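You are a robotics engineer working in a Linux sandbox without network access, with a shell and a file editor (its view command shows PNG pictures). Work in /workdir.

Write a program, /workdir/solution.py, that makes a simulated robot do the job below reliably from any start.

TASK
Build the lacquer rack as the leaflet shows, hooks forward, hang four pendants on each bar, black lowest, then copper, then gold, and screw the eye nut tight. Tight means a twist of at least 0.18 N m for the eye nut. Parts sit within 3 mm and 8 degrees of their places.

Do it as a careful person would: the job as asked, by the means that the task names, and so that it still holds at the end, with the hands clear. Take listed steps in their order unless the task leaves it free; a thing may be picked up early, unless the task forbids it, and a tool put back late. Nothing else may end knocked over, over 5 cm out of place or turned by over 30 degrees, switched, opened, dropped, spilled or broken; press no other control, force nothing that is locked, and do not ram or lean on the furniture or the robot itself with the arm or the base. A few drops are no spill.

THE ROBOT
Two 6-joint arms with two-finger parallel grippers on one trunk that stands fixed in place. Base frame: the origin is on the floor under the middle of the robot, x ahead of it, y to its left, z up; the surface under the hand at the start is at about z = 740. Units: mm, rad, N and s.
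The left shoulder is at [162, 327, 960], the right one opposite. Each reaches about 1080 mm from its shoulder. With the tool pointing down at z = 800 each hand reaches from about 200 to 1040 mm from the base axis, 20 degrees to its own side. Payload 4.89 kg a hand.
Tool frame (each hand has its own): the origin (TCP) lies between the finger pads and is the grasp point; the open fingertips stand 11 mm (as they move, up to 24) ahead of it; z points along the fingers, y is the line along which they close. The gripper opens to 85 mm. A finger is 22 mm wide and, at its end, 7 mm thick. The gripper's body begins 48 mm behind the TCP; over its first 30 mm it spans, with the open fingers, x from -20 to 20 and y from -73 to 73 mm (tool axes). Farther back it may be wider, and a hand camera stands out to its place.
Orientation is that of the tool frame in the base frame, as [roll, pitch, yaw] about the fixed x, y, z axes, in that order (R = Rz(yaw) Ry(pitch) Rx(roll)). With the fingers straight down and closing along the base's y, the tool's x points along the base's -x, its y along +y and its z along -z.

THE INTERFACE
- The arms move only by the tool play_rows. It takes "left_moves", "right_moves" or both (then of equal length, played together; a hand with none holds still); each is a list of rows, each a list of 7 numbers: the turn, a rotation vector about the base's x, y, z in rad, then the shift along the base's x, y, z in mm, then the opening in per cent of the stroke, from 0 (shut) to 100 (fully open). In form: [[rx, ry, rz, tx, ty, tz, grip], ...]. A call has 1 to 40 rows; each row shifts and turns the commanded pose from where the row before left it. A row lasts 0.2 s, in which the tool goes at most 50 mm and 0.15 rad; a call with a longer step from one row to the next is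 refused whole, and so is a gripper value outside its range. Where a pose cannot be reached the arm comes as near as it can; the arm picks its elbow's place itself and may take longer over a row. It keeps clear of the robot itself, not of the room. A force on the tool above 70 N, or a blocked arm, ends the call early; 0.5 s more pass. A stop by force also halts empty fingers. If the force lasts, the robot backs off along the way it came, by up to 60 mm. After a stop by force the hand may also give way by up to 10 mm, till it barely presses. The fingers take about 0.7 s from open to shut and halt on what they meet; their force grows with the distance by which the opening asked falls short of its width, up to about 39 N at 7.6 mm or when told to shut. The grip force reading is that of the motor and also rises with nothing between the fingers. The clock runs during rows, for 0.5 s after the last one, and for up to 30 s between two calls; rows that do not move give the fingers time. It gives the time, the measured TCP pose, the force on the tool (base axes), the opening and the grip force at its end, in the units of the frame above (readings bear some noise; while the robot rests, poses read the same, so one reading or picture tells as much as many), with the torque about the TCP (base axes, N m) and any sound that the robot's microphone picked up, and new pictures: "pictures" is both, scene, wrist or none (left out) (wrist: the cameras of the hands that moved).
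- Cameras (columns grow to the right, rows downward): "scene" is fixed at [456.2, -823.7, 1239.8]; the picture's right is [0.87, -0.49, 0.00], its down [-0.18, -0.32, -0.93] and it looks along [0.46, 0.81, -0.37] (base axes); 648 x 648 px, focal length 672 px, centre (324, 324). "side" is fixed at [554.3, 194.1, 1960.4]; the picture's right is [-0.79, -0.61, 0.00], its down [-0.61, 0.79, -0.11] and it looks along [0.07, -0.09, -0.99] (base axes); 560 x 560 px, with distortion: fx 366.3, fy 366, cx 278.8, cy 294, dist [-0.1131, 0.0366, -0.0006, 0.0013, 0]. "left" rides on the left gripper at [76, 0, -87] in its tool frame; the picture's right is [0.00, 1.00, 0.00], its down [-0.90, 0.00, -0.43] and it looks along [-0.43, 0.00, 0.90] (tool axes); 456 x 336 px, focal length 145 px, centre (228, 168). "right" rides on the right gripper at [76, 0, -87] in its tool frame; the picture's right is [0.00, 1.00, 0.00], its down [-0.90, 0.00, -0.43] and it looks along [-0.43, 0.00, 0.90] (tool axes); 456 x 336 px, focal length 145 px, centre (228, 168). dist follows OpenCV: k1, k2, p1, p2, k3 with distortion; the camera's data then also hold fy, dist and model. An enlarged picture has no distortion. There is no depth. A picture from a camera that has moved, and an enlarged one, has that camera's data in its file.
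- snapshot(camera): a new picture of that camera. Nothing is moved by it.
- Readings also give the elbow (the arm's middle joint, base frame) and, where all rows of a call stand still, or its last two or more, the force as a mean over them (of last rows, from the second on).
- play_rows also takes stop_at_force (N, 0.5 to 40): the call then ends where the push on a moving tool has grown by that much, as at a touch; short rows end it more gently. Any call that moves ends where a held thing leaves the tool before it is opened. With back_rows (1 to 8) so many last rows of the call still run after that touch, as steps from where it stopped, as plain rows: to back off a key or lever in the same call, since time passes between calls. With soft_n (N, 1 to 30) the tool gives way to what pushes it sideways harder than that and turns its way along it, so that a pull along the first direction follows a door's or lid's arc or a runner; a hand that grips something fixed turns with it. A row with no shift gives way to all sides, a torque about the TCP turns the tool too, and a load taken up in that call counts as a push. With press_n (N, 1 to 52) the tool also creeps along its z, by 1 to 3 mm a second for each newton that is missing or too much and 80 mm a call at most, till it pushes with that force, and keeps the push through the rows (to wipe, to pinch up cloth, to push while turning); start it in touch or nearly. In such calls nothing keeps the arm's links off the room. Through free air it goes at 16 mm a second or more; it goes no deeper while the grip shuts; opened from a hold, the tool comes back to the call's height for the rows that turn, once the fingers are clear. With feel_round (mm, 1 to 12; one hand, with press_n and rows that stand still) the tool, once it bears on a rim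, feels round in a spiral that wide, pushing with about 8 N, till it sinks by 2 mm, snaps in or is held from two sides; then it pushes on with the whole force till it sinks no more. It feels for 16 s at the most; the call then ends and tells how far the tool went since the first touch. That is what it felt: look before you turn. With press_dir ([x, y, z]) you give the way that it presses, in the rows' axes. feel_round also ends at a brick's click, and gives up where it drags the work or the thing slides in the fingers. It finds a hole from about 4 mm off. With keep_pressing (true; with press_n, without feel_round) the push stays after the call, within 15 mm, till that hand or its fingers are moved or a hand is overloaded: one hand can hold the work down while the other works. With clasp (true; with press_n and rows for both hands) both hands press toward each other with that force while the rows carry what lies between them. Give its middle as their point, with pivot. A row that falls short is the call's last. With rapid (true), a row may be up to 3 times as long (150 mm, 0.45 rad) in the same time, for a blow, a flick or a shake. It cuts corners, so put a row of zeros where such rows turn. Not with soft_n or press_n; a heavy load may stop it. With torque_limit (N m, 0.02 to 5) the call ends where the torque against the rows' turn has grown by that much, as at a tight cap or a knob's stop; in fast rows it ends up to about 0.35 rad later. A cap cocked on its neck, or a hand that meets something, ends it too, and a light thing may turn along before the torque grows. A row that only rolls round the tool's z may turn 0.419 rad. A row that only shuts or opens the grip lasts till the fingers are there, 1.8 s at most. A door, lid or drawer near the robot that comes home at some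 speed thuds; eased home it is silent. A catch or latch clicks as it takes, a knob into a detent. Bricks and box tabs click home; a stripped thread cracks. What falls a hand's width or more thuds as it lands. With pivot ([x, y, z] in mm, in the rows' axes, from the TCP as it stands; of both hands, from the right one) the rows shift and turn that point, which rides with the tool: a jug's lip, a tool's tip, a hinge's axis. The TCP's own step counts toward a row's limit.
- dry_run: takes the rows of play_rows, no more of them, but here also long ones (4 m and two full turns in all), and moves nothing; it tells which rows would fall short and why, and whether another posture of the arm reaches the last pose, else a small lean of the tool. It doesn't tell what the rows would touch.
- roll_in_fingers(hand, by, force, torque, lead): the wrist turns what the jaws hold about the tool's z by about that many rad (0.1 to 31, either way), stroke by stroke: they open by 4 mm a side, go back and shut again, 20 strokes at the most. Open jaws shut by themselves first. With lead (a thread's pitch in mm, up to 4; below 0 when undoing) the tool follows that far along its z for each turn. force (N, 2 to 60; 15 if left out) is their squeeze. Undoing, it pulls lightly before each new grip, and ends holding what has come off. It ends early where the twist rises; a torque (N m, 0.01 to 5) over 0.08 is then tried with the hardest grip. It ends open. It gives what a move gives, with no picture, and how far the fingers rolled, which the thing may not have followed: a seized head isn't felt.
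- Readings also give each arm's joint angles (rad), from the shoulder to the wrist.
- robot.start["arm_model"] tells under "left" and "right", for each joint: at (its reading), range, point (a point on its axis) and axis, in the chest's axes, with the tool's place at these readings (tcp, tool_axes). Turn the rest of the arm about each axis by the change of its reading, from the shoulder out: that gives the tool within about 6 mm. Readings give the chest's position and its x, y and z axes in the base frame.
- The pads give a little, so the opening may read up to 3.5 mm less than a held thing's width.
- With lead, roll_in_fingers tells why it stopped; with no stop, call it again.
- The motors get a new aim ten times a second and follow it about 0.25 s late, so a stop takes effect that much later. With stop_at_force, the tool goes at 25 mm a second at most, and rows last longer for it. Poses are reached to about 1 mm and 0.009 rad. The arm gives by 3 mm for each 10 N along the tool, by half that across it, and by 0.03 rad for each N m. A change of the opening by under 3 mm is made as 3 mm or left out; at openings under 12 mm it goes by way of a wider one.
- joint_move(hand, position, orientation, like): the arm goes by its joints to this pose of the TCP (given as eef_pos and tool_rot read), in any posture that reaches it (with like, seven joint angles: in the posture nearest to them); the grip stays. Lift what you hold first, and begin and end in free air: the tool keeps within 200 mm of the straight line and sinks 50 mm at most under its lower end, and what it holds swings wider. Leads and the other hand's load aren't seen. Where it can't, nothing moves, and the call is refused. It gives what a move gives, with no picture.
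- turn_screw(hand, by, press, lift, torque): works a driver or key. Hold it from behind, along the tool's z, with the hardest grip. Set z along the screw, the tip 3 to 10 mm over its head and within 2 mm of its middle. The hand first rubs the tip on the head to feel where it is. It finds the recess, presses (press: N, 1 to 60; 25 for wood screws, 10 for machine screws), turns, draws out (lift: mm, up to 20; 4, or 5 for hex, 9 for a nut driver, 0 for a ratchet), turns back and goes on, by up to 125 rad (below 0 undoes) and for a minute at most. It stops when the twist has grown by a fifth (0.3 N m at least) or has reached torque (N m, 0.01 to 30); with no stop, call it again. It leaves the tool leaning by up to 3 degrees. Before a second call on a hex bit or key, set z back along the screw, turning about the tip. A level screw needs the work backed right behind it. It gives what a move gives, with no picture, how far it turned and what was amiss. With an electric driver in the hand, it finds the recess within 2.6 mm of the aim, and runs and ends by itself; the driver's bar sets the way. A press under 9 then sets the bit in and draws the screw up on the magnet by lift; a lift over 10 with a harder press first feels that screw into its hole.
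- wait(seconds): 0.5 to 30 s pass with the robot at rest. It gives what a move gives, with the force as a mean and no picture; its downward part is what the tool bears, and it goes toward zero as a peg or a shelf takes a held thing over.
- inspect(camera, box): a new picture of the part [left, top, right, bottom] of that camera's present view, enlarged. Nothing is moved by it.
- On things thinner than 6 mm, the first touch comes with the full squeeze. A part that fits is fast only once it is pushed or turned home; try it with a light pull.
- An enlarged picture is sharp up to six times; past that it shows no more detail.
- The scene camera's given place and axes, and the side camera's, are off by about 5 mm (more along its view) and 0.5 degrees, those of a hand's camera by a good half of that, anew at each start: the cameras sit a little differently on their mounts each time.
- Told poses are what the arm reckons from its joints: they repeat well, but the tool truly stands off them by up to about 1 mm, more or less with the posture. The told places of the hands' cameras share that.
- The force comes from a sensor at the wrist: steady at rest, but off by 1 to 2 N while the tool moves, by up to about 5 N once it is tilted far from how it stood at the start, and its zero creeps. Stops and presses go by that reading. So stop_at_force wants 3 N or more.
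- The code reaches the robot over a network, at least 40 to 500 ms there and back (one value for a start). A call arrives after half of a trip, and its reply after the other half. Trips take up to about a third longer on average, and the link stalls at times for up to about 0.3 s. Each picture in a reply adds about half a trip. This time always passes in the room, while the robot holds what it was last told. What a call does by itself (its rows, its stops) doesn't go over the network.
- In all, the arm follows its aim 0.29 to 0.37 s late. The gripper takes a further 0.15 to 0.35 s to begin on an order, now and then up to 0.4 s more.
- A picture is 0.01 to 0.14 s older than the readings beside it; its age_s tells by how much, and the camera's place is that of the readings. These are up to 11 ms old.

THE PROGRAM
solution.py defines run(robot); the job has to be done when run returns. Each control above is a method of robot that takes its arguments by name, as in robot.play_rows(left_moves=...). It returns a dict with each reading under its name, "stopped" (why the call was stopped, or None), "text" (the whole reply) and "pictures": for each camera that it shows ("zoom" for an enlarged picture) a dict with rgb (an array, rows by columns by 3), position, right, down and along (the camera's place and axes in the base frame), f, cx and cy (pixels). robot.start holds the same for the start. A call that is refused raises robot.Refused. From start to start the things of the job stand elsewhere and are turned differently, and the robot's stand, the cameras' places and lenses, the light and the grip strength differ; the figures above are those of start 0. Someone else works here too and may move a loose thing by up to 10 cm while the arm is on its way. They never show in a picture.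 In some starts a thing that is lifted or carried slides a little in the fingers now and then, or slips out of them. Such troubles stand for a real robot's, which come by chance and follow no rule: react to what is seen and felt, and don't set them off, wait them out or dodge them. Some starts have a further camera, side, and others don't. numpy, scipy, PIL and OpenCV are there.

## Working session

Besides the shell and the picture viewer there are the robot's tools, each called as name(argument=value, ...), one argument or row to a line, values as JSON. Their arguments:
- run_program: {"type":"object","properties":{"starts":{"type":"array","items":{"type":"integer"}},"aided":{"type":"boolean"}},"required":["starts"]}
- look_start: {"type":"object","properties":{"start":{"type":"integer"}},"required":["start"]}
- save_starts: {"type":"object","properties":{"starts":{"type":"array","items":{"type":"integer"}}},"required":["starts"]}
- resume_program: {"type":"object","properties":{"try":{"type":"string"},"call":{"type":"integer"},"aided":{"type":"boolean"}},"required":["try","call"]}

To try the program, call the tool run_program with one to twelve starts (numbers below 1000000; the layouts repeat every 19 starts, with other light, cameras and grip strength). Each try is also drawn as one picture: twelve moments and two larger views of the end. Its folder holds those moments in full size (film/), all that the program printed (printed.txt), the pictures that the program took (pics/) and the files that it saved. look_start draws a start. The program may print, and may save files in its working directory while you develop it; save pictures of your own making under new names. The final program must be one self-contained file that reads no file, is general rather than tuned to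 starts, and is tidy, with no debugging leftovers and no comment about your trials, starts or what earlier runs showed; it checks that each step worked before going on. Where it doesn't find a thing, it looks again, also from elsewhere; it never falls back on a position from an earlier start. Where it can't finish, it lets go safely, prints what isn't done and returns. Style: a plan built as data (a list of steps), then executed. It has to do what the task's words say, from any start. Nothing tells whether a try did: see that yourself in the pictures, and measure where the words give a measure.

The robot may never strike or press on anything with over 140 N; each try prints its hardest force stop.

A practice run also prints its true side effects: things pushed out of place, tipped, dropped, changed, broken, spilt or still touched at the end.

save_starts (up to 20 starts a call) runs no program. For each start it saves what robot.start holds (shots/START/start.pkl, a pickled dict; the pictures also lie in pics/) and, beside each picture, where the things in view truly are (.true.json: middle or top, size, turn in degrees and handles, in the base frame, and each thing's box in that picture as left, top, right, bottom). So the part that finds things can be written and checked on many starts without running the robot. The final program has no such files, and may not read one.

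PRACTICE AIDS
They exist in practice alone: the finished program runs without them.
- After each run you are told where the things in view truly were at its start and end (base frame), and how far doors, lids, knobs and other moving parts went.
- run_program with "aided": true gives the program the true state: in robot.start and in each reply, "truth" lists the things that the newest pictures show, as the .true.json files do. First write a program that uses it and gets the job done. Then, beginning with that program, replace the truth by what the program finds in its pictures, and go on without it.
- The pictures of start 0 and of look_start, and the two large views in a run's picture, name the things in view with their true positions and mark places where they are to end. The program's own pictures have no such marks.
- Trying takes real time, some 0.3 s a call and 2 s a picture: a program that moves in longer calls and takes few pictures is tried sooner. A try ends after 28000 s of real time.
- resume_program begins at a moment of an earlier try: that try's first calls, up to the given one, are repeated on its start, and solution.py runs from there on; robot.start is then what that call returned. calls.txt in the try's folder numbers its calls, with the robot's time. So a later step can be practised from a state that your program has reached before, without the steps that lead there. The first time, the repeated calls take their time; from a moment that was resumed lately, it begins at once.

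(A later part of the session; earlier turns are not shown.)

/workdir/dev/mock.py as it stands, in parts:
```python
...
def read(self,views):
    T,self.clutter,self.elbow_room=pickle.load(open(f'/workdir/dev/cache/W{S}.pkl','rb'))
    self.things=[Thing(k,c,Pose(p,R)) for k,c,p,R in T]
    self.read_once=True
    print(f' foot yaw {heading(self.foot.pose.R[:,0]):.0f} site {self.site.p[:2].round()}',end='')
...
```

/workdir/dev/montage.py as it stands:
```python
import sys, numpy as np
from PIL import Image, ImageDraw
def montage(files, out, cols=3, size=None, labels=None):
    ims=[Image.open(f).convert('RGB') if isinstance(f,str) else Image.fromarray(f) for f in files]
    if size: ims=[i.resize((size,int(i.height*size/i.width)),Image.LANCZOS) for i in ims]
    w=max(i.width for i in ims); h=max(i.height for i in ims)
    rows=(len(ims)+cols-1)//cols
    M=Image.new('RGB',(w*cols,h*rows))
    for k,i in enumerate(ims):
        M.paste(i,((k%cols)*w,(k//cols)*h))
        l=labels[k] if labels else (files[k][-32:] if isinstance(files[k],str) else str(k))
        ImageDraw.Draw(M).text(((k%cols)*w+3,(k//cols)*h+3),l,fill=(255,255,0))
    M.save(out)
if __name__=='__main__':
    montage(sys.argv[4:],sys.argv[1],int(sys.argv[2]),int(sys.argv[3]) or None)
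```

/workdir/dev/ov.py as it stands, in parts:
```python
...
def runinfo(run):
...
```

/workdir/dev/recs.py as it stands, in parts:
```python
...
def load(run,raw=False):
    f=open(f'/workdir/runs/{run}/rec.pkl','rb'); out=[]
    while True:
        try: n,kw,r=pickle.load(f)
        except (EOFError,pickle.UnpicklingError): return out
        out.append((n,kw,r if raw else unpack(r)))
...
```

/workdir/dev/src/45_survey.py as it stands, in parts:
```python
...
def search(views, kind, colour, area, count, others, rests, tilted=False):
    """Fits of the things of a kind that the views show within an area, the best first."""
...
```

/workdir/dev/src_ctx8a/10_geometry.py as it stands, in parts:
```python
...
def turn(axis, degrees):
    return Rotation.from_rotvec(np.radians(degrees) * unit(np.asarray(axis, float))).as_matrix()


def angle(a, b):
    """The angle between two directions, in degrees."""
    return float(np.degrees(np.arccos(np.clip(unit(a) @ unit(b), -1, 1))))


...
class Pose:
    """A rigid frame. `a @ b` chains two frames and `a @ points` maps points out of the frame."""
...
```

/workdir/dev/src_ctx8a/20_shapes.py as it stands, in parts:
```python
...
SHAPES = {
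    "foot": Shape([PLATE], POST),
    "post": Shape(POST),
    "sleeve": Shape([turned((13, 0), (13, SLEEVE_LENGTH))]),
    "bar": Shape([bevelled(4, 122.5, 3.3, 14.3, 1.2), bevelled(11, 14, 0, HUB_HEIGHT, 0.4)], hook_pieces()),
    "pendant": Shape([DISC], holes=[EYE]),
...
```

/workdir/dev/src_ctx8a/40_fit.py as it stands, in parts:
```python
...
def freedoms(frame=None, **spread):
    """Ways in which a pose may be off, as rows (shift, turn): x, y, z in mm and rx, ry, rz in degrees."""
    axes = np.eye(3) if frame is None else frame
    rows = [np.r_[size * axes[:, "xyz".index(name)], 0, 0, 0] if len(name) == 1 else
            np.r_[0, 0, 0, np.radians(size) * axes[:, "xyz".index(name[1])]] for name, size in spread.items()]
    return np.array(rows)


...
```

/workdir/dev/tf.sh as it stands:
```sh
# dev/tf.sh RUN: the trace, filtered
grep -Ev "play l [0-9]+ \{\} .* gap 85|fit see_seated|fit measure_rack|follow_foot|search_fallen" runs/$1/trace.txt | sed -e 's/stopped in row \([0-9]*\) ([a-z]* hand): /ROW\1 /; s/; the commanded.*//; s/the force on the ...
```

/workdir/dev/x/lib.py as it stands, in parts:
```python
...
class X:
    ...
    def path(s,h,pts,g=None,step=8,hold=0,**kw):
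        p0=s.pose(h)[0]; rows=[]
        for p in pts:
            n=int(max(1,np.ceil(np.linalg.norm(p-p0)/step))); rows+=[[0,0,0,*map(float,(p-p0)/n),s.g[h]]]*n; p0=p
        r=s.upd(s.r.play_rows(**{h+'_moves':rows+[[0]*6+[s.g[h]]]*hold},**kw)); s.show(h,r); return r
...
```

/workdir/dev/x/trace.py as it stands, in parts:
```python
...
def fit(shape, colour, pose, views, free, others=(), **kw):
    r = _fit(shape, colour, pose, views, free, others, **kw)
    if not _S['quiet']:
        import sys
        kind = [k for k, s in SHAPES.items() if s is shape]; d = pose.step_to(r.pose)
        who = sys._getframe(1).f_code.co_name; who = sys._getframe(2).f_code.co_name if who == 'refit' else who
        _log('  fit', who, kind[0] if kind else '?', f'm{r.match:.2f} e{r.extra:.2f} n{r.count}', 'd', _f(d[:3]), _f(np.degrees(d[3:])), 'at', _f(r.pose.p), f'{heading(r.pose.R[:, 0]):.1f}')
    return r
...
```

```bash
cd /workdir; bash dev/tf.sh 023_start21 | grep -v "  fit" | tail -50 | cut -c1-220; cat runs/023_start21/printed.txt
```

```text
[67 130s] review [('bar', 'green')]
[67 130s] suspects bar(490,103,749)up(0.00,0.00,1.00) bar(920,432,749)up(0.00,0.00,1.00) bar(488,105,749)up(0.00,0.00,1.00) bar(435,10,749)up(0.00,0.00,1.00) bar(469,121,754)up(0.00,0.00,1.00) bar(678,-141,749)up(0.00,0.
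[67 130s] EXAMINE bar(490,103,749)up(0.00,0.00,1.00)
[73 158s] best_spin m0.95/0.74 n748 at (490.8,103.5,740.7) up(0.02,0.00,1.00)
[73 158s]   -> bar(491,103,749)up(-0.00,-0.00,1.00)
[73 158s] PICK bar (491,103,740) left w22 lean0>63 s12 -> (470,120,740) up (-0.00,-0.00,1.00)
[76 190s] p l 8 {'stop_': 10} (491.1,104.2,767.1) F (0.1,0.1,0.5) gap 36.3 
[77 191s] p l 1 {} (491.2,104.2,767.2) F (-0.1,0.2,0.6) gap 22.0 
[79 196s] p l 2 {'stop_': 10} (470.5,120.4,767.1) F (-0.2,0.0,0.2) gap 22.0 ROW2 touch
[81 198s] p l 1 {} (470.3,120.1,768.0) F (-0.5,0.5,0.1) gap 35.6 
[83 200s] PICK foot (704,-126,740) right w8 lean40>-61 s20 -> (496,-120,740) up (0.00,0.00,1.00)
[87 214s] p r 8 {'stop_': 10} (700.1,-118.6,821.1) F (1.3,1.2,-0.7) gap 36.0 
[88 216s] p r 1 {} (700.1,-118.5,821.3) F (0.9,1.0,-0.4) gap 8.1 
[90 225s] p r 2 {'stop_': 20} (493.6,-112.3,821.5) F (1.2,-0.1,-18.8) gap 8.1 
[91 227s] p r 1 {} (493.1,-112.9,821.6) F (0.9,0.5,-0.5) gap 35.6 
[99 240s] PICK bar (885,-120,740) right w5 lean35>0 s6 -> (650,-90,740) up (0.00,0.00,1.00)
[103 254s] p r 8 {'stop_': 10} (852.9,-82.6,770.3) F (2.2,1.4,1.1) gap 20.8 
[104 255s] p r 1 {} (853.1,-82.5,770.1) F (2.4,1.4,0.8) gap 4.7 
[106 263s] p r 2 {'stop_': 10} (699.2,-80.3,770.0) F (-1.6,-1.1,2.9) gap 4.7 
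[108 267s] p r 1 {} (699.1,-80.2,770.0) F (-0.7,-0.9,0.1) gap 20.8 
[110 268s] PICK nut (777,-394,756) right wNone lean0>60 s8 -> (740,-240,757) up (-0.95,0.00,-0.32)
[113 277s] p r 8 {'stop_': 10} (772.5,-391.0,778.4) F (0.3,0.0,0.7) gap 45.9 
[114 279s] p r 1 {} (773.1,-390.5,783.4) F (-0.5,1.3,11.4) gap 22.0 
[115 280s] TROUBLE ROW3 the held thing left the tool
[116 281s] p r 1 {} (772.0,-390.6,808.4) F (0.9,-0.1,0.3) gap 0.0 
[117 283s] p r 1 {} (772.0,-390.7,808.4) F (0.8,0.0,0.0) gap 45.6 
[148 331s] review [('nut', 'gold')]
[148 331s] suspects nut(764,-389,754)up(-0.94,0.10,-0.32) nut(729,-398,754)up(-0.95,0.00,-0.32) nut(756,-395,754)up(-0.95,0.00,-0.32) nut(681,-105,754)up(-0.95,0.00,-0.32) nut(769,-389,759)up(-0.95,0.00,-0.32) nut(479,-1
[148 331s] EXAMINE nut(764,-389,754)up(-0.94,0.10,-0.32)
[155 365s] best_spin m0.80/0.76 n554 at (773.4,-387.9,754.6) up(0.93,-0.26,-0.27)
[155 365s]   -> nut(765,-389,754)up(0.95,0.00,-0.32)
[155 365s] PICK nut (773,-388,757) right wNone lean0>99 s4 -> (530,-420,757) up (-0.95,0.00,-0.32)
[158 401s] p r 8 {'stop_': 10} (767.6,-389.0,778.5) F (1.0,0.0,0.3) gap 46.5 
[159 403s] p r 1 {} (767.6,-388.9,779.0) F (1.7,-0.4,2.6) gap 19.5 
[161 409s] p r 2 {'stop_': 10} (525.1,-421.7,779.0) F (-0.4,-0.1,2.8) gap 19.5 
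[163 412s] p r 1 {} (525.1,-421.6,778.1) F (0.1,0.1,0.4) gap 45.6 
[164 414s] EXAMINE nut(522,-421,754)up(-0.95,0.00,-0.32)
[170 431s] best_spin m0.69/0.64 n560 at (533.1,-420.7,755.2) up(0.93,-0.24,-0.29)
[170 431s]   -> nut(525,-422,754)up(0.95,0.00,-0.32)
[170 431s] PICK nut (533,-423,757) left w26 lean43>-6 s10 -> (470,-450,745) up (-0.22,0.00,0.97)
[174 463s] p l 8 {'stop_': 10} (515.4,-420.9,769.6) F (-1.1,-0.3,0.9) gap 46.5 
[175 465s] p l 1 {} (515.4,-421.0,769.7) F (-1.5,-0.6,0.3) gap 25.1 
[177 473s] p l 2 {'stop_': 10} (455.4,-450.5,763.7) F (-0.2,-0.8,3.7) gap 25.1 
[179 476s] p l 1 {} (455.3,-450.6,762.3) F (-1.0,0.0,3.3) gap 46.5 
[181 478s] TROUBLE the left hand doesn't reach that far
[183 480s] TROUBLE the left hand doesn't reach that far
[185 483s] TROUBLE the left hand doesn't reach that far
[187 485s] TROUBLE the left hand doesn't reach that far
[189 487s] TROUBLE the left hand doesn't reach that far
[191 489s] TROUBLE the left hand doesn't reach that far
clear the foot's way: stopped in row 12 (left hand): the held thing left the tool; the commanded pose is now the measured one
lay the far parts within reach: stopped in row 3 (right hand): the held thing left the tool; the commanded pose is now the measured one
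lay the far parts within reach: the left hand doesn't reach that far
find the parts: the left hand doesn't reach that far
find the parts: the left hand doesn't reach that far
find the parts: the left hand doesn't reach that far
find the parts: the left hand doesn't reach that far
ABORT too many troubles: the left hand doesn't reach that far
[191 calls, wall 597 s, cpu 114 s, 269 MB]
```

```bash
cd /workdir; bash dev/tf.sh 023_start26 | grep -v "  fit" | head -120 | cut -c1-200; cat runs/023_start26/printed.txt
```

```text
[25 34s] read ('foot(684,-83) bar(772,-70) bar(479,-137) bar(835,-70) sleeve(649,63) sleeve(672,-212) sleeve(563,47) nut(792,-260)', [])
[25 34s] PICK bar (479,-137,740) right w22 lean0>0 s12 -> (350,-180,740) up (0.00,0.00,1.00)
[28 61s] p r 8 {'stop_': 10} (479.4,-137.3,767.7) F (-0.2,0.5,0.9) gap 35.9 
[29 63s] p r 1 {} (479.4,-137.3,767.9) F (-0.3,0.5,0.9) gap 21.8 
[30 65s] TROUBLE ROW5 the held thing left the tool
[31 66s] p r 1 {} (467.2,-140.9,787.7) F (-0.4,-0.3,0.0) gap 0.0 
[32 68s] p r 1 {} (467.2,-140.9,787.7) F (-0.5,-0.3,0.0) gap 35.9 
[56 104s] review [('bar', 'green')]
[56 104s] suspects bar(479,-136,749)up(0.00,0.00,1.00) bar(475,-228,749)up(0.00,0.00,1.00) bar(482,-18,749)up(0.00,0.00,1.00) bar(472,-92,749)up(0.00,0.00,1.00) bar(467,-140,754)up(0.00,-0.00,1.00) ba
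[56 104s] EXAMINE bar(479,-136,749)up(0.00,0.00,1.00)
[62 131s] best_spin m0.96/0.77 n729 at (479.2,-136.7,740.9) up(0.01,-0.00,1.00)
[62 131s]   -> bar(479,-137,749)up(0.00,0.00,1.00)
[62 131s] PICK bar (479,-137,740) right w22 lean0>83 s12 -> (350,-150,740) up (0.00,0.00,1.00)
[65 155s] p r 8 {'stop_': 10} (480.1,-136.9,766.5) F (0.0,0.0,0.5) gap 35.9 
[66 156s] p r 1 {} (479.9,-136.9,766.5) F (-0.3,-0.2,-0.2) gap 21.8 
[68 165s] p r 2 {'stop_': 10} (349.9,-149.9,766.2) F (-0.3,0.2,-0.2) gap 21.8 ROW2 touch
[70 168s] p r 1 {} (350.4,-149.4,767.4) F (-0.3,-0.2,0.3) gap 36.6 
[72 169s] PICK sleeve (563,47,740) left w26 lean0>0 s12 -> (440,150,740) up (0.00,0.00,1.00)
[76 183s] p l 8 {'stop_': 10} (563.4,47.7,794.6) F (-0.1,0.0,0.8) gap 38.1 
[77 184s] p l 1 {} (563.4,47.7,794.6) F (-0.2,0.1,1.0) gap 25.9 
[79 188s] p l 2 {'stop_': 10} (440.7,149.9,794.9) F (0.1,-0.1,0.6) gap 25.9 ROW2 touch
[81 191s] p l 1 {} (440.8,149.8,795.5) F (0.1,0.0,0.0) gap 37.7 
[83 192s] PICK foot (684,-83,740) right w8 lean40>-89 s20 -> (500,-70,740) up (0.00,0.00,1.00)
[87 205s] p r 8 {'stop_': 10} (684.0,-71.5,821.6) F (-0.2,1.5,0.6) gap 36.6 
[88 206s] p r 1 {} (684.2,-71.5,821.6) F (0.9,1.7,0.9) gap 8.1 
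[90 214s] p r 1 {'stop_': 20} (499.5,-61.4,822.3) F (0.0,0.8,-19.4) gap 8.1 
[91 216s] p r 1 {} (499.2,-61.9,822.4) F (0.6,1.6,0.2) gap 35.5 
[99 230s] PICK bar (835,-70,740) left w5 lean35>-0 s5 -> (770,240,740) up (0.00,0.00,1.00)
[102 239s] p l 8 {'stop_': 10} (804.7,-33.3,770.1) F (0.3,-1.7,0.7) gap 20.7 
[103 240s] p l 1 {} (804.6,-33.3,770.0) F (0.4,-1.8,0.6) gap 4.8 
[105 247s] p l 2 {'stop_': 10} (732.7,207.1,770.0) F (0.7,0.2,1.1) gap 4.8 
[107 250s] p l 1 {} (732.2,208.0,770.0) F (0.1,0.5,0.0) gap 20.7 
[109 251s] PICK nut (792,-260,757) right wNone lean0>58 s10 -> (680,-150,757) up (-0.95,0.00,-0.32)
[113 264s] p r 8 {'stop_': 10} (788.0,-256.3,771.1) F (-0.5,-0.2,0.5) gap 37.7 
[114 266s] p r 1 {} (788.0,-256.3,771.1) F (-0.4,0.3,0.5) gap 25.9 
[116 272s] p r 2 {'stop_': 10} (680.0,-144.8,770.7) F (-0.2,-0.4,2.7) gap 25.9 
[118 275s] p r 1 {} (680.4,-144.6,769.9) F (-0.5,0.1,0.5) gap 37.7 
[119 276s] EXAMINE nut(680,-142,754)up(-0.95,0.00,-0.32)
[125 293s] best_spin m0.67/0.58 n574 at (678.1,-149.3,756.8) up(-0.93,0.20,-0.32)
[125 293s]   -> nut(681,-141,754)up(0.95,-0.00,-0.32)
[125 293s] PICK nut (684,-149,757) left w26 lean43>-74 s11 -> (680,-120,745) up (-0.22,0.00,0.97)
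[129 326s] p l 8 {'stop_': 10} (679.2,-130.8,769.9) F (0.4,-0.9,1.3) gap 45.9 
[130 329s] p l 1 {} (678.7,-131.2,770.3) F (0.9,-1.0,1.5) gap 25.2 
[132 337s] p l 2 {'stop_': 10} (679.8,-104.1,763.3) F (-0.7,-0.7,5.9) gap 25.2 
[134 340s] p l 1 {} (679.9,-104.3,762.2) F (0.2,-0.4,1.7) gap 45.9 
[135 341s] EXAMINE nut(680,-122,754)up(-0.22,0.00,0.97)
[142 363s] best_spin m0.88/0.84 n470 at (679.8,-119.1,740.4) up(-0.00,0.02,1.00)
[142 363s]   -> nut(680,-119,749)up(-0.00,0.00,1.00)
[142 363s] PICK sleeve (649,63,740) left w26 lean40>15 s16 -> (500,-73,756) up (0.00,0.00,1.00)
[146 402s] p l 8 {'stop_': 10} (640.1,60.1,786.4) F (0.0,-0.7,-1.1) gap 42.2 
[147 404s] p l 1 {} (639.8,60.2,786.5) F (0.2,-1.0,-0.3) gap 25.5 
[152 422s] p l 22 {'stop_': 15} (500.0,-63.0,802.5) F (-0.3,-1.1,7.2) gap 25.5 
[153 424s] p l 1 {} (499.9,-62.9,802.4) F (0.3,-0.9,1.3) gap 42.5 
[155 425s] PICK bar (350,-150,740) right w22 lean40>-90 s14 -> (500,-73,810) up (0.00,0.00,1.00)
[159 438s] p r 8 {'stop_': 10} (350.1,-138.9,768.2) F (0.0,1.8,0.3) gap 38.1 
[160 440s] p r 1 {} (350.0,-139.0,768.3) F (-0.6,1.7,0.3) gap 21.8 
[165 454s] p r 17 {'stop_': 15} (499.9,-61.8,844.1) F (-1.9,0.4,10.1) gap 21.8 
[166 456s] p r 1 {} (499.8,-61.8,844.1) F (0.0,1.5,0.6) gap 38.5 
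[168 457s] PICK black pendant (555,135,770) left w50 lean15>0 s3 -> (479,-36,800) up (0.00,0.00,1.00)
[172 470s] p l 8 {'stop_': 10} (543.9,135.2,785.1) F (0.6,-0.3,0.0) gap 60.3 
[173 472s] p l 1 {} (543.9,135.3,785.2) F (0.8,-0.2,0.1) gap 49.6 
[174 474s] TROUBLE ROW4 the held thing left the tool
[175 475s] p l 1 {} (539.6,134.7,858.1) F (0.6,-0.2,-0.2) gap 0.0 
[176 477s] p l 1 {} (539.6,134.7,858.1) F (0.6,-0.3,-0.1) gap 60.3 
[212 531s] review [('pendant', 'black')]
[212 531s] suspects black (555,135,770)up(0.00,0.00,1.00) black (553,134,765)up(0.00,0.00,1.00) black (712,235,742)up(1.00,0.00,0.00) black (830,235,742)up(1.00,0.00,0.00) black (740,232,742)up(1.00,0
[212 531s] EXAMINE black (555,135,770)up(0.00,0.00,1.00)
[219 563s] best_spin m0.70/0.64 n291 at (554.4,133.9,768.7) up(-0.01,0.42,-0.91)
[219 563s] best_spin m0.68/0.62 n292 at (554.5,133.9,769.4) up(-0.00,0.05,-1.00)
[219 563s]   -> black (555,134,765)up(0.00,0.05,-1.00)
[219 563s] PICK nut (680,-119,740) right w26 lean0>-135 s12 -> (650,-150,740) up (0.00,-0.00,1.00)
[223 589s] p r 8 {'stop_': 10} (679.8,-119.8,769.0) F (-0.2,-0.3,1.4) gap 44.4 
[224 590s] p r 1 {} (679.8,-119.8,769.0) F (-0.3,-0.5,1.3) gap 25.9 
[226 595s] p r 2 {'stop_': 10} (650.2,-150.6,768.9) F (-0.3,0.7,2.7) gap 25.9 
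[228 598s] p r 1 {} (650.3,-150.9,768.1) F (-0.2,0.4,-0.1) gap 44.0 
[229 599s] EXAMINE nut(650,-150,749)up(0.00,-0.00,1.00)
[235 615s] best_spin m0.90/0.86 n476 at (650.1,-150.7,740.2) up(-0.00,-0.00,1.00)
[235 615s]   -> nut(650,-151,749)up(-0.00,0.00,1.00)
[235 615s] PICK nut (650,-151,740) right w26 lean20>-14 s10 -> (650,-150,740) up (0.00,-0.00,1.00)
[238 644s] p r 8 {'stop_': 10} (642.8,-148.3,770.0) F (-0.3,-0.1,0.2) gap 44.4 
[239 646s] p r 1 {} (642.8,-148.4,770.0) F (-0.3,0.3,0.1) gap 25.9 
[241 649s] p r 2 {'stop_': 10} (643.0,-148.0,769.8) F (0.5,-0.3,3.3) gap 25.9 
[243 652s] p r 1 {} (643.0,-148.0,769.8) F (-0.4,0.0,0.9) gap 44.0 
[244 653s] EXAMINE nut(650,-150,749)up(0.00,-0.00,1.00)
[250 670s] best_spin m0.90/0.85 n474 at (650.4,-150.1,740.5) up(-0.01,0.00,1.00)
[250 670s]   -> nut(650,-150,749)up(0.00,0.00,1.00)
[250 670s] PICK black pendant (663,135,770) left w50 lean15>0 s2 -> (479,-36,800) up (0.00,0.00,1.00)
[254 700s] p l 8 {'stop_': 10} (652.5,135.5,785.2) F (0.3,0.2,0.8) gap 60.3 
[255 702s] p l 1 {} (652.4,135.5,785.4) F (0.2,0.1,1.0) gap 49.6 
[259 710s] p l 15 {'stop_': 8} (470.2,-36.3,815.8) F (0.6,-0.1,-0.3) gap 49.6 
[260 712s] p l 1 {} (470.2,-36.3,815.9) F (0.4,0.0,0.1) gap 60.3 
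[262 713s] PICK black pendant (590,-275,770) right w50 lean15>0 s2 -> (481,-111,800) up (0.00,0.00,1.00)
[266 724s] p r 8 {'stop_': 10} (580.0,-274.8,785.2) F (-0.1,-0.1,0.8) gap 60.3 
[267 726s] p r 1 {} (579.9,-274.8,785.3) F (0.0,-0.3,0.7) gap 49.6 
[271 734s] p r 14 {'stop_': 8} (470.5,-110.5,814.8) F (0.5,-0.5,1.0) gap 49.6 
[272 736s] p r 1 {} (470.4,-110.6,814.8) F (0.1,-0.4,0.4) gap 60.3 
[274 737s] PICK black pendant (698,-275,770) right w50 lean15>0 s8 -> (477,39,800) up (0.00,0.00,1.00)
[277 746s] p r 8 {'stop_': 10} (687.9,-275.3,784.5) F (-0.1,-0.3,0.2) gap 60.3 
[278 748s] p r 1 {} (687.8,-275.4,784.7) F (0.0,-0.4,0.2) gap 49.6 
[282 757s] p r 14 {'stop_': 8} (466.1,38.4,815.9) F (0.0,0.2,0.2) gap 49.6 
[283 758s] p r 1 {} (466.0,38.3,815.9) F (0.1,0.2,0.7) gap 60.3 
[285 760s] TROUBLE no grip on the black pendant is free
[321 815s] review []
[321 815s] TROUBLE no grip on the black pendant is free
[357 873s] review []
[357 873s] TROUBLE no grip on the black pendant is free
[393 932s] review []
[393 932s] TROUBLE no grip on the black pendant is free
[429 990s] review []
[429 990s] TROUBLE no grip on the black pendant is free
[465 1048s] review []
[465 1048s] TROUBLE no grip on the black pendant is free
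clear the foot's way: stopped in row 5 (right hand): the held thing left the tool; the commanded pose is now the measured one
black pendant 1: stopped in row 4 (left hand): the held thing left the tool; the commanded pose is now the measured one
black pendant 4: no grip on the black pendant is free
black pendant 4: no grip on the black pendant is free
black pendant 4: no grip on the black pendant is free
black pendant 4: no grip on the black pendant is free
black pendant 4: no grip on the black pendant is free
ABORT too many troubles: no grip on the black pendant is free
[465 calls, wall 1155 s, cpu 209 s, 275 MB]
```

```bash
cd /workdir; cat dev/recs.py | head -50; python3 - <<'E'
import sys; sys.path.insert(0,'dev')
import pickle
f=open('runs/023_start21/rec.pkl','rb'); L=[]
try:
    while 1: L.append(pickle.load(f))
except EOFError: pass
for i in (171,176,180,181,182):
    n,kw,r=L[i]; print(i,n,len(kw.get('left_moves',[])),r['text'][:1100] if isinstance(r,dict) else r); print()
E
```

```text
import pickle,cv2,numpy as np,sys,glob
sys.path.insert(0,'/workdir/dev')
from montage import montage
def unpack(r):
    if isinstance(r,dict) and r.get('pictures'):
        r=dict(r,pictures={k:dict(p,rgb=cv2.imdecode(np.frombuffer(p['rgb'],'u1'),1)) for k,p in r['pictures'].items()})
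    return r
def load(run,raw=False):
    f=open(f'/workdir/runs/{run}/rec.pkl','rb'); out=[]
    while True:
        try: n,kw,r=pickle.load(f)
        except (EOFError,pickle.UnpicklingError): return out
        out.append((n,kw,r if raw else unpack(r)))
def pics(run):
    st={}; out=[]
    for i,(n,kw,r) in enumerate(load(run)):
        if isinstance(r,str): continue
        st.update({k:v for k,v in r.items() if k!='pictures'})
        for k,p in (r.get('pictures') or {}).items(): out.append(dict(p,cam=kw.get('camera',k) if k=='zoom' else k,zoom=k=='zoom',state=dict(st),call=i))
    return out
def source(*nums):
    return ''.join(open(f).read() for f in sorted(glob.glob('/workdir/dev/src/*.py')) if not nums or int(f.split('/')[-1][:2])<=nums[0])
if __name__=='__main__':
    P=pics(sys.argv[1]); idx=eval('list('+sys.argv[2]+')',dict(P=P,Z=[i for i,p in enumerate(P) if p['zoom']]))
    montage([P[i]['rgb'] for i in idx],'/workdir/dev/v/m1.png',int(sys.argv[3]),int(sys.argv[4]) if len(sys.argv)>4 else None,[f"{i} c{P[i]['call']} {P[i]['cam']}" for i in idx])
171 play_rows 0 time: 453.0
left_eef_pos: [500.6, 410.6, 1049.9]
left_tool_rot: [3.141, 0.003, -3.14]
left_contact_force: [-0.5, 0.4, 0.4]
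left_ft_torque: [-0.04, -0.09, 0.0]
left_finger_gap: 60.5
left_gripper_force: 0.1
left_joint angles: [-0.29, -0.15, 0.0, 1.948, 1.803, 1.569, -0.288]
left_elbow: [1.2, 395.0, 1380.1]
right_eef_pos: [500.0, -410.1, 1050.1]
right_tool_rot: [3.14, 0.005, -3.138]
right_contact_force: [0.9, 0.2, 0.1]
right_ft_torque: [-0.04, 0.11, 0.0]
right_finger_gap: 85.2
right_gripper_force: 0.0
right_joint angles: [-0.29, -0.15, 0.0, 1.95, 1.801, 1.567, -0.293]
right_elbow: [1.0, -395.2, 1379.9]
right joints allow a turn about the tool's z of: [3.316, -2.618]
chest position: [-0.2, 0.1, 959.9]
chest axes: [[1.0, 0.0, 0.0], [0.0, 1.0, 0.0], [0.0, 0.0, 1.0]]

176 play_rows 28 time: 471.1
left_eef_pos: [455.8, -451.1, 781.8]
left_tool_rot: [3.14, -0.911, 0.002]
left_contact_force: [-1.1, -0.7, -0.1]
left_ft_torque: [0.15, -0.09, 0.08]
left_finger_gap: 25.1
left_gripper_force: 30.8
left_joint angles: [1.19, 1.454, 0.0, 0.436, 2.337, 2.395, -2.149]
left_elbow: [210.0, 26.1, 1009.9]
right_eef_pos: [500.1, -410.1, 1050.0]
right_tool_rot: [3.138, 0.003, -3.136]
right_contact_force: [0.5, 0.1, 0.4]
right_ft_torque: [-0.04, 0.06, -0.02]
right_finger_gap: 85.2
right_gripper_force: 0.1
right_joint angles: [-0.29, -0.15, 0.0, 1.948, 1.801, 1.567, -0.295]
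right_elbow: [1.0, -395.2, 1379.9]
left joints allow a turn about the tool's z of: [0.873, -5.061]
chest position: [-0.2, 0.1, 959.9]
chest axes: [[1.0, 0.0, 0.0], [0.0, 1.0, 0.0], [0.0, 0.0, 1.0]]

180 play_rows 3 time: 477.0
left_eef_pos: [420.3, -449.8, 788.6]
left_tool_rot: [-3.134, -0.92, -0.005]
left_contact_force: [-1.0, -0.5, 0.9]
left_ft_torque: [0.13, -0.08, 0.02]
left_finger_gap: 46.5
left_gripper_force: 0.0
left_joint angles: [1.229, 1.395, 0.0, 0.539, 2.346, 2.421, -2.103]
left_elbow: [194.0, 23.1, 1034.0]
left hand out of reach, approached as far as the arm can: row 2 (row 2: the arm would meet the other arm; short by 32.0 mm and 0.0 rad)
right_eef_pos: [499.9, -410.1, 1050.0]
right_tool_rot: [3.138, 0.003, -3.136]
right_contact_force: [0.6, 0.2, 0.1]
right_ft_torque: [-0.04, 0.07, -0.01]
right_finger_gap: 85.2
right_gripper_force: 0.1
right_joint angles: [-0.29, -0.15, 0.0, 1.95, 1.801, 1.567, -0.295]
right_elbow: [1.0, -395.2, 1379.9]
left joints allow a turn about the tool's z of: [0.873, -5.061]
chest position: [-0.2, 0.1, 959.9]
chest axes: [[1.0, 0.0, 0.0], [0.0, 1.0, 0.0], [0.0, 0.0, 1.0]]

181 play_rows 2 time: 478.1
left_eef_pos: [420.5, -449.6, 788.5]
left_tool_rot: [-3.134, -0.92, -0.005]
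left_contact_force: [-1.2, -0.6, 0.7]
left_ft_torque: [0.12, -0.11, 0.03]
left_finger_gap: 46.5
left_gripper_force: 0.0
left_joint angles: [1.229, 1.395, 0.0, 0.539, 2.344, 2.419, -2.101]
left_elbow: [194.0, 23.1, 1034.0]
left hand out of reach, approached as far as the arm can: row 1 (row 1: the arm would meet the other arm; short by 31.0 mm and 0.0 rad)
right_eef_pos: [499.9, -410.2, 1050.0]
right_tool_rot: [3.138, 0.003, -3.136]
right_contact_force: [0.9, -0.1, 0.3]
right_ft_torque: [-0.01, 0.11, -0.01]
right_finger_gap: 85.2
right_gripper_force: 0.0
right_joint angles: [-0.29, -0.15, 0.0, 1.95, 1.801, 1.567, -0.295]
right_elbow: [1.0, -395.2, 1379.9]
left joints allow a turn about the tool's z of: [0.873, -5.061]
chest position: [-0.2, 0.1, 959.9]
chest axes: [[1.0, 0.0, 0.0], [0.0, 1.0, 0.0], [0.0, 0.0, 1.0]]

182 play_rows 30 time: 479.3
left_eef_pos: [421.4, -448.9, 789.5]
left_tool_rot: [-3.133, -0.92, -0.005]
left_contact_force: [-1.3, -0.8, 0.5]
left_ft_torque: [0.15, -0.14, 0.05]
left_finger_gap: 46.5
left_gripper_force: 0.0
left_joint angles: [1.227, 1.391, 0.0, 0.545, 2.347, 2.419, -2.103]
left_elbow: [193.9, 23.9, 1036.0]
left hand out of reach, approached as far as the arm can: row 1 (row 1: the arm would meet the other arm; short by 33.0 mm and 0.105 rad)
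right_eef_pos: [500.1, -410.1, 1050.0]
right_tool_rot: [3.138, 0.003, -3.136]
right_contact_force: [0.6, -0.1, -0.1]
right_ft_torque: [0.01, 0.07, -0.01]
right_finger_gap: 85.2
right_gripper_force: 0.0
right_joint angles: [-0.29, -0.15, 0.0, 1.948, 1.801, 1.567, -0.295]
right_elbow: [1.0, -395.2, 1379.9]
left joints allow a turn about the tool's z of: [0.873, -5.061]
chest position: [-0.2, 0.1, 959.9]
chest axes: [[1.0, 0.0, 0.0], [0.0, 1.0, 0.0], [0.0, 0.0, 1.0]]
```

```bash
cd /workdir; export OMP_NUM_THREADS=1 OPENBLAS_NUM_THREADS=1; grep -h "fit see_held pendant" runs/023_start2[2357]/trace.txt | head -8; cat > /tmp/t1.py <<'E'
exec(open('/workdir/dev/ov.py').read())
import re
for run in ('023_start22','023_start25','023_start27','023_start31'):
    V=runinfo(run); out=[]; colour=None; done=set()
    for line in open(f'/workdir/runs/{run}/trace.txt'):
        m=re.search(r'PICK (\w+) pendant',line)
        if m: colour=m.group(1)
        m=re.match(r'\[(\d+) .*fit (?:see_held|\S+) pendant m(\S+) .* at \((.*)\) (\S+)',line)
        if m and 'see_held' in line and m.group(1) not in done:
            done.add(m.group(1)); v=V[int(m.group(1))]; p=np.array(eval(m.group(3))); yaw=float(m.group(4))
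            pose=Pose(p,turn(Z,yaw)); free=freedoms(v.hand_pose.R,x=1.5,z=1.5,ry=2.5)
            free=np.vstack([free,freedoms(pose.R,rx=8)])
            F=[fit(SHAPES['pendant'],colour,pose@Pose(R=turn(X,s)),[v],free) for s in range(0,360,30)]
            ok=[f for f in F if angle(f.pose.R[:,2],Z)<20]; bad=[f for f in F if angle(f.pose.R[:,2],Z)>=25]
            out.append(f"{colour[0]}{max(f.match for f in ok):.2f}/{max(f.match for f in bad):.2f}")
    print(run,' '.join(out))
E
python3 /tmp/t1.py
```

```text
[155 373s]   fit see_held pendant m0.64 e0.00 n223 d (-0.0,0.0,0.0) (1.4,3.6,-0.0) at (596.6,-162.3,818.0) -22.6
[155 373s]   fit see_held pendant m0.64 e0.00 n222 d (0.5,-0.2,0.4) (1.5,5.1,-0.0) at (597.1,-162.5,818.4) -22.7
[166 400s]   fit see_held pendant m0.67 e0.00 n226 d (-0.1,0.1,0.7) (0.7,1.5,0.0) at (625.6,-93.2,817.4) -22.4
[166 400s]   fit see_held pendant m0.68 e0.00 n222 d (0.8,-0.3,0.8) (1.9,5.5,0.0) at (626.4,-93.5,817.4) -22.4
[177 425s]   fit see_held pendant m0.59 e0.00 n223 d (-0.0,0.0,0.2) (2.4,3.9,0.0) at (568.9,-231.4,817.1) -22.4
[177 425s]   fit see_held pendant m0.60 e0.00 n222 d (0.7,-0.3,0.8) (2.6,6.1,0.0) at (569.6,-231.7,817.7) -22.4
[189 450s]   fit see_held pendant m0.70 e0.00 n189 d (1.4,-0.6,-0.2) (-1.1,-2.8,0.0) at (655.8,-23.9,816.0) -22.6
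[189 450s]   fit see_held pendant m0.70 e0.00 n188 d (1.6,-0.7,-0.5) (-0.9,-3.1,0.0) at (656.0,-23.9,815.7) -22.6
023_start22 b0.63/0.55 b0.68/0.58 b0.60/0.50 b0.71/0.57 c0.78/0.65 c0.76/0.66 c0.77/0.65 c0.77/0.64 g0.78/0.64 g0.72/0.60 g0.75/0.65 g0.76/0.64
023_start25 b0.63/0.53 b0.66/0.57 b0.74/0.59 b0.70/0.57 c0.82/0.68 c0.80/0.68 c0.85/0.67 c0.85/0.68 g0.77/0.65 g0.77/0.65 g0.78/0.68 g0.80/0.64
023_start27 b0.68/0.59 b0.65/0.56 b0.65/0.60 b0.65/0.57 c0.73/0.64 c0.72/0.62 c0.74/0.61 c0.74/0.62 g0.68/0.59 g0.72/0.62 g0.63/0.54 g0.73/0.61
023_start31 b0.66/0.54 b0.65/0.56 b0.64/0.51 b0.70/0.56 c0.78/0.64 c0.82/0.67 c0.84/0.66 c0.85/0.68 g0.79/0.63 g0.78/0.65 g0.77/0.65 g0.79/0.64
```

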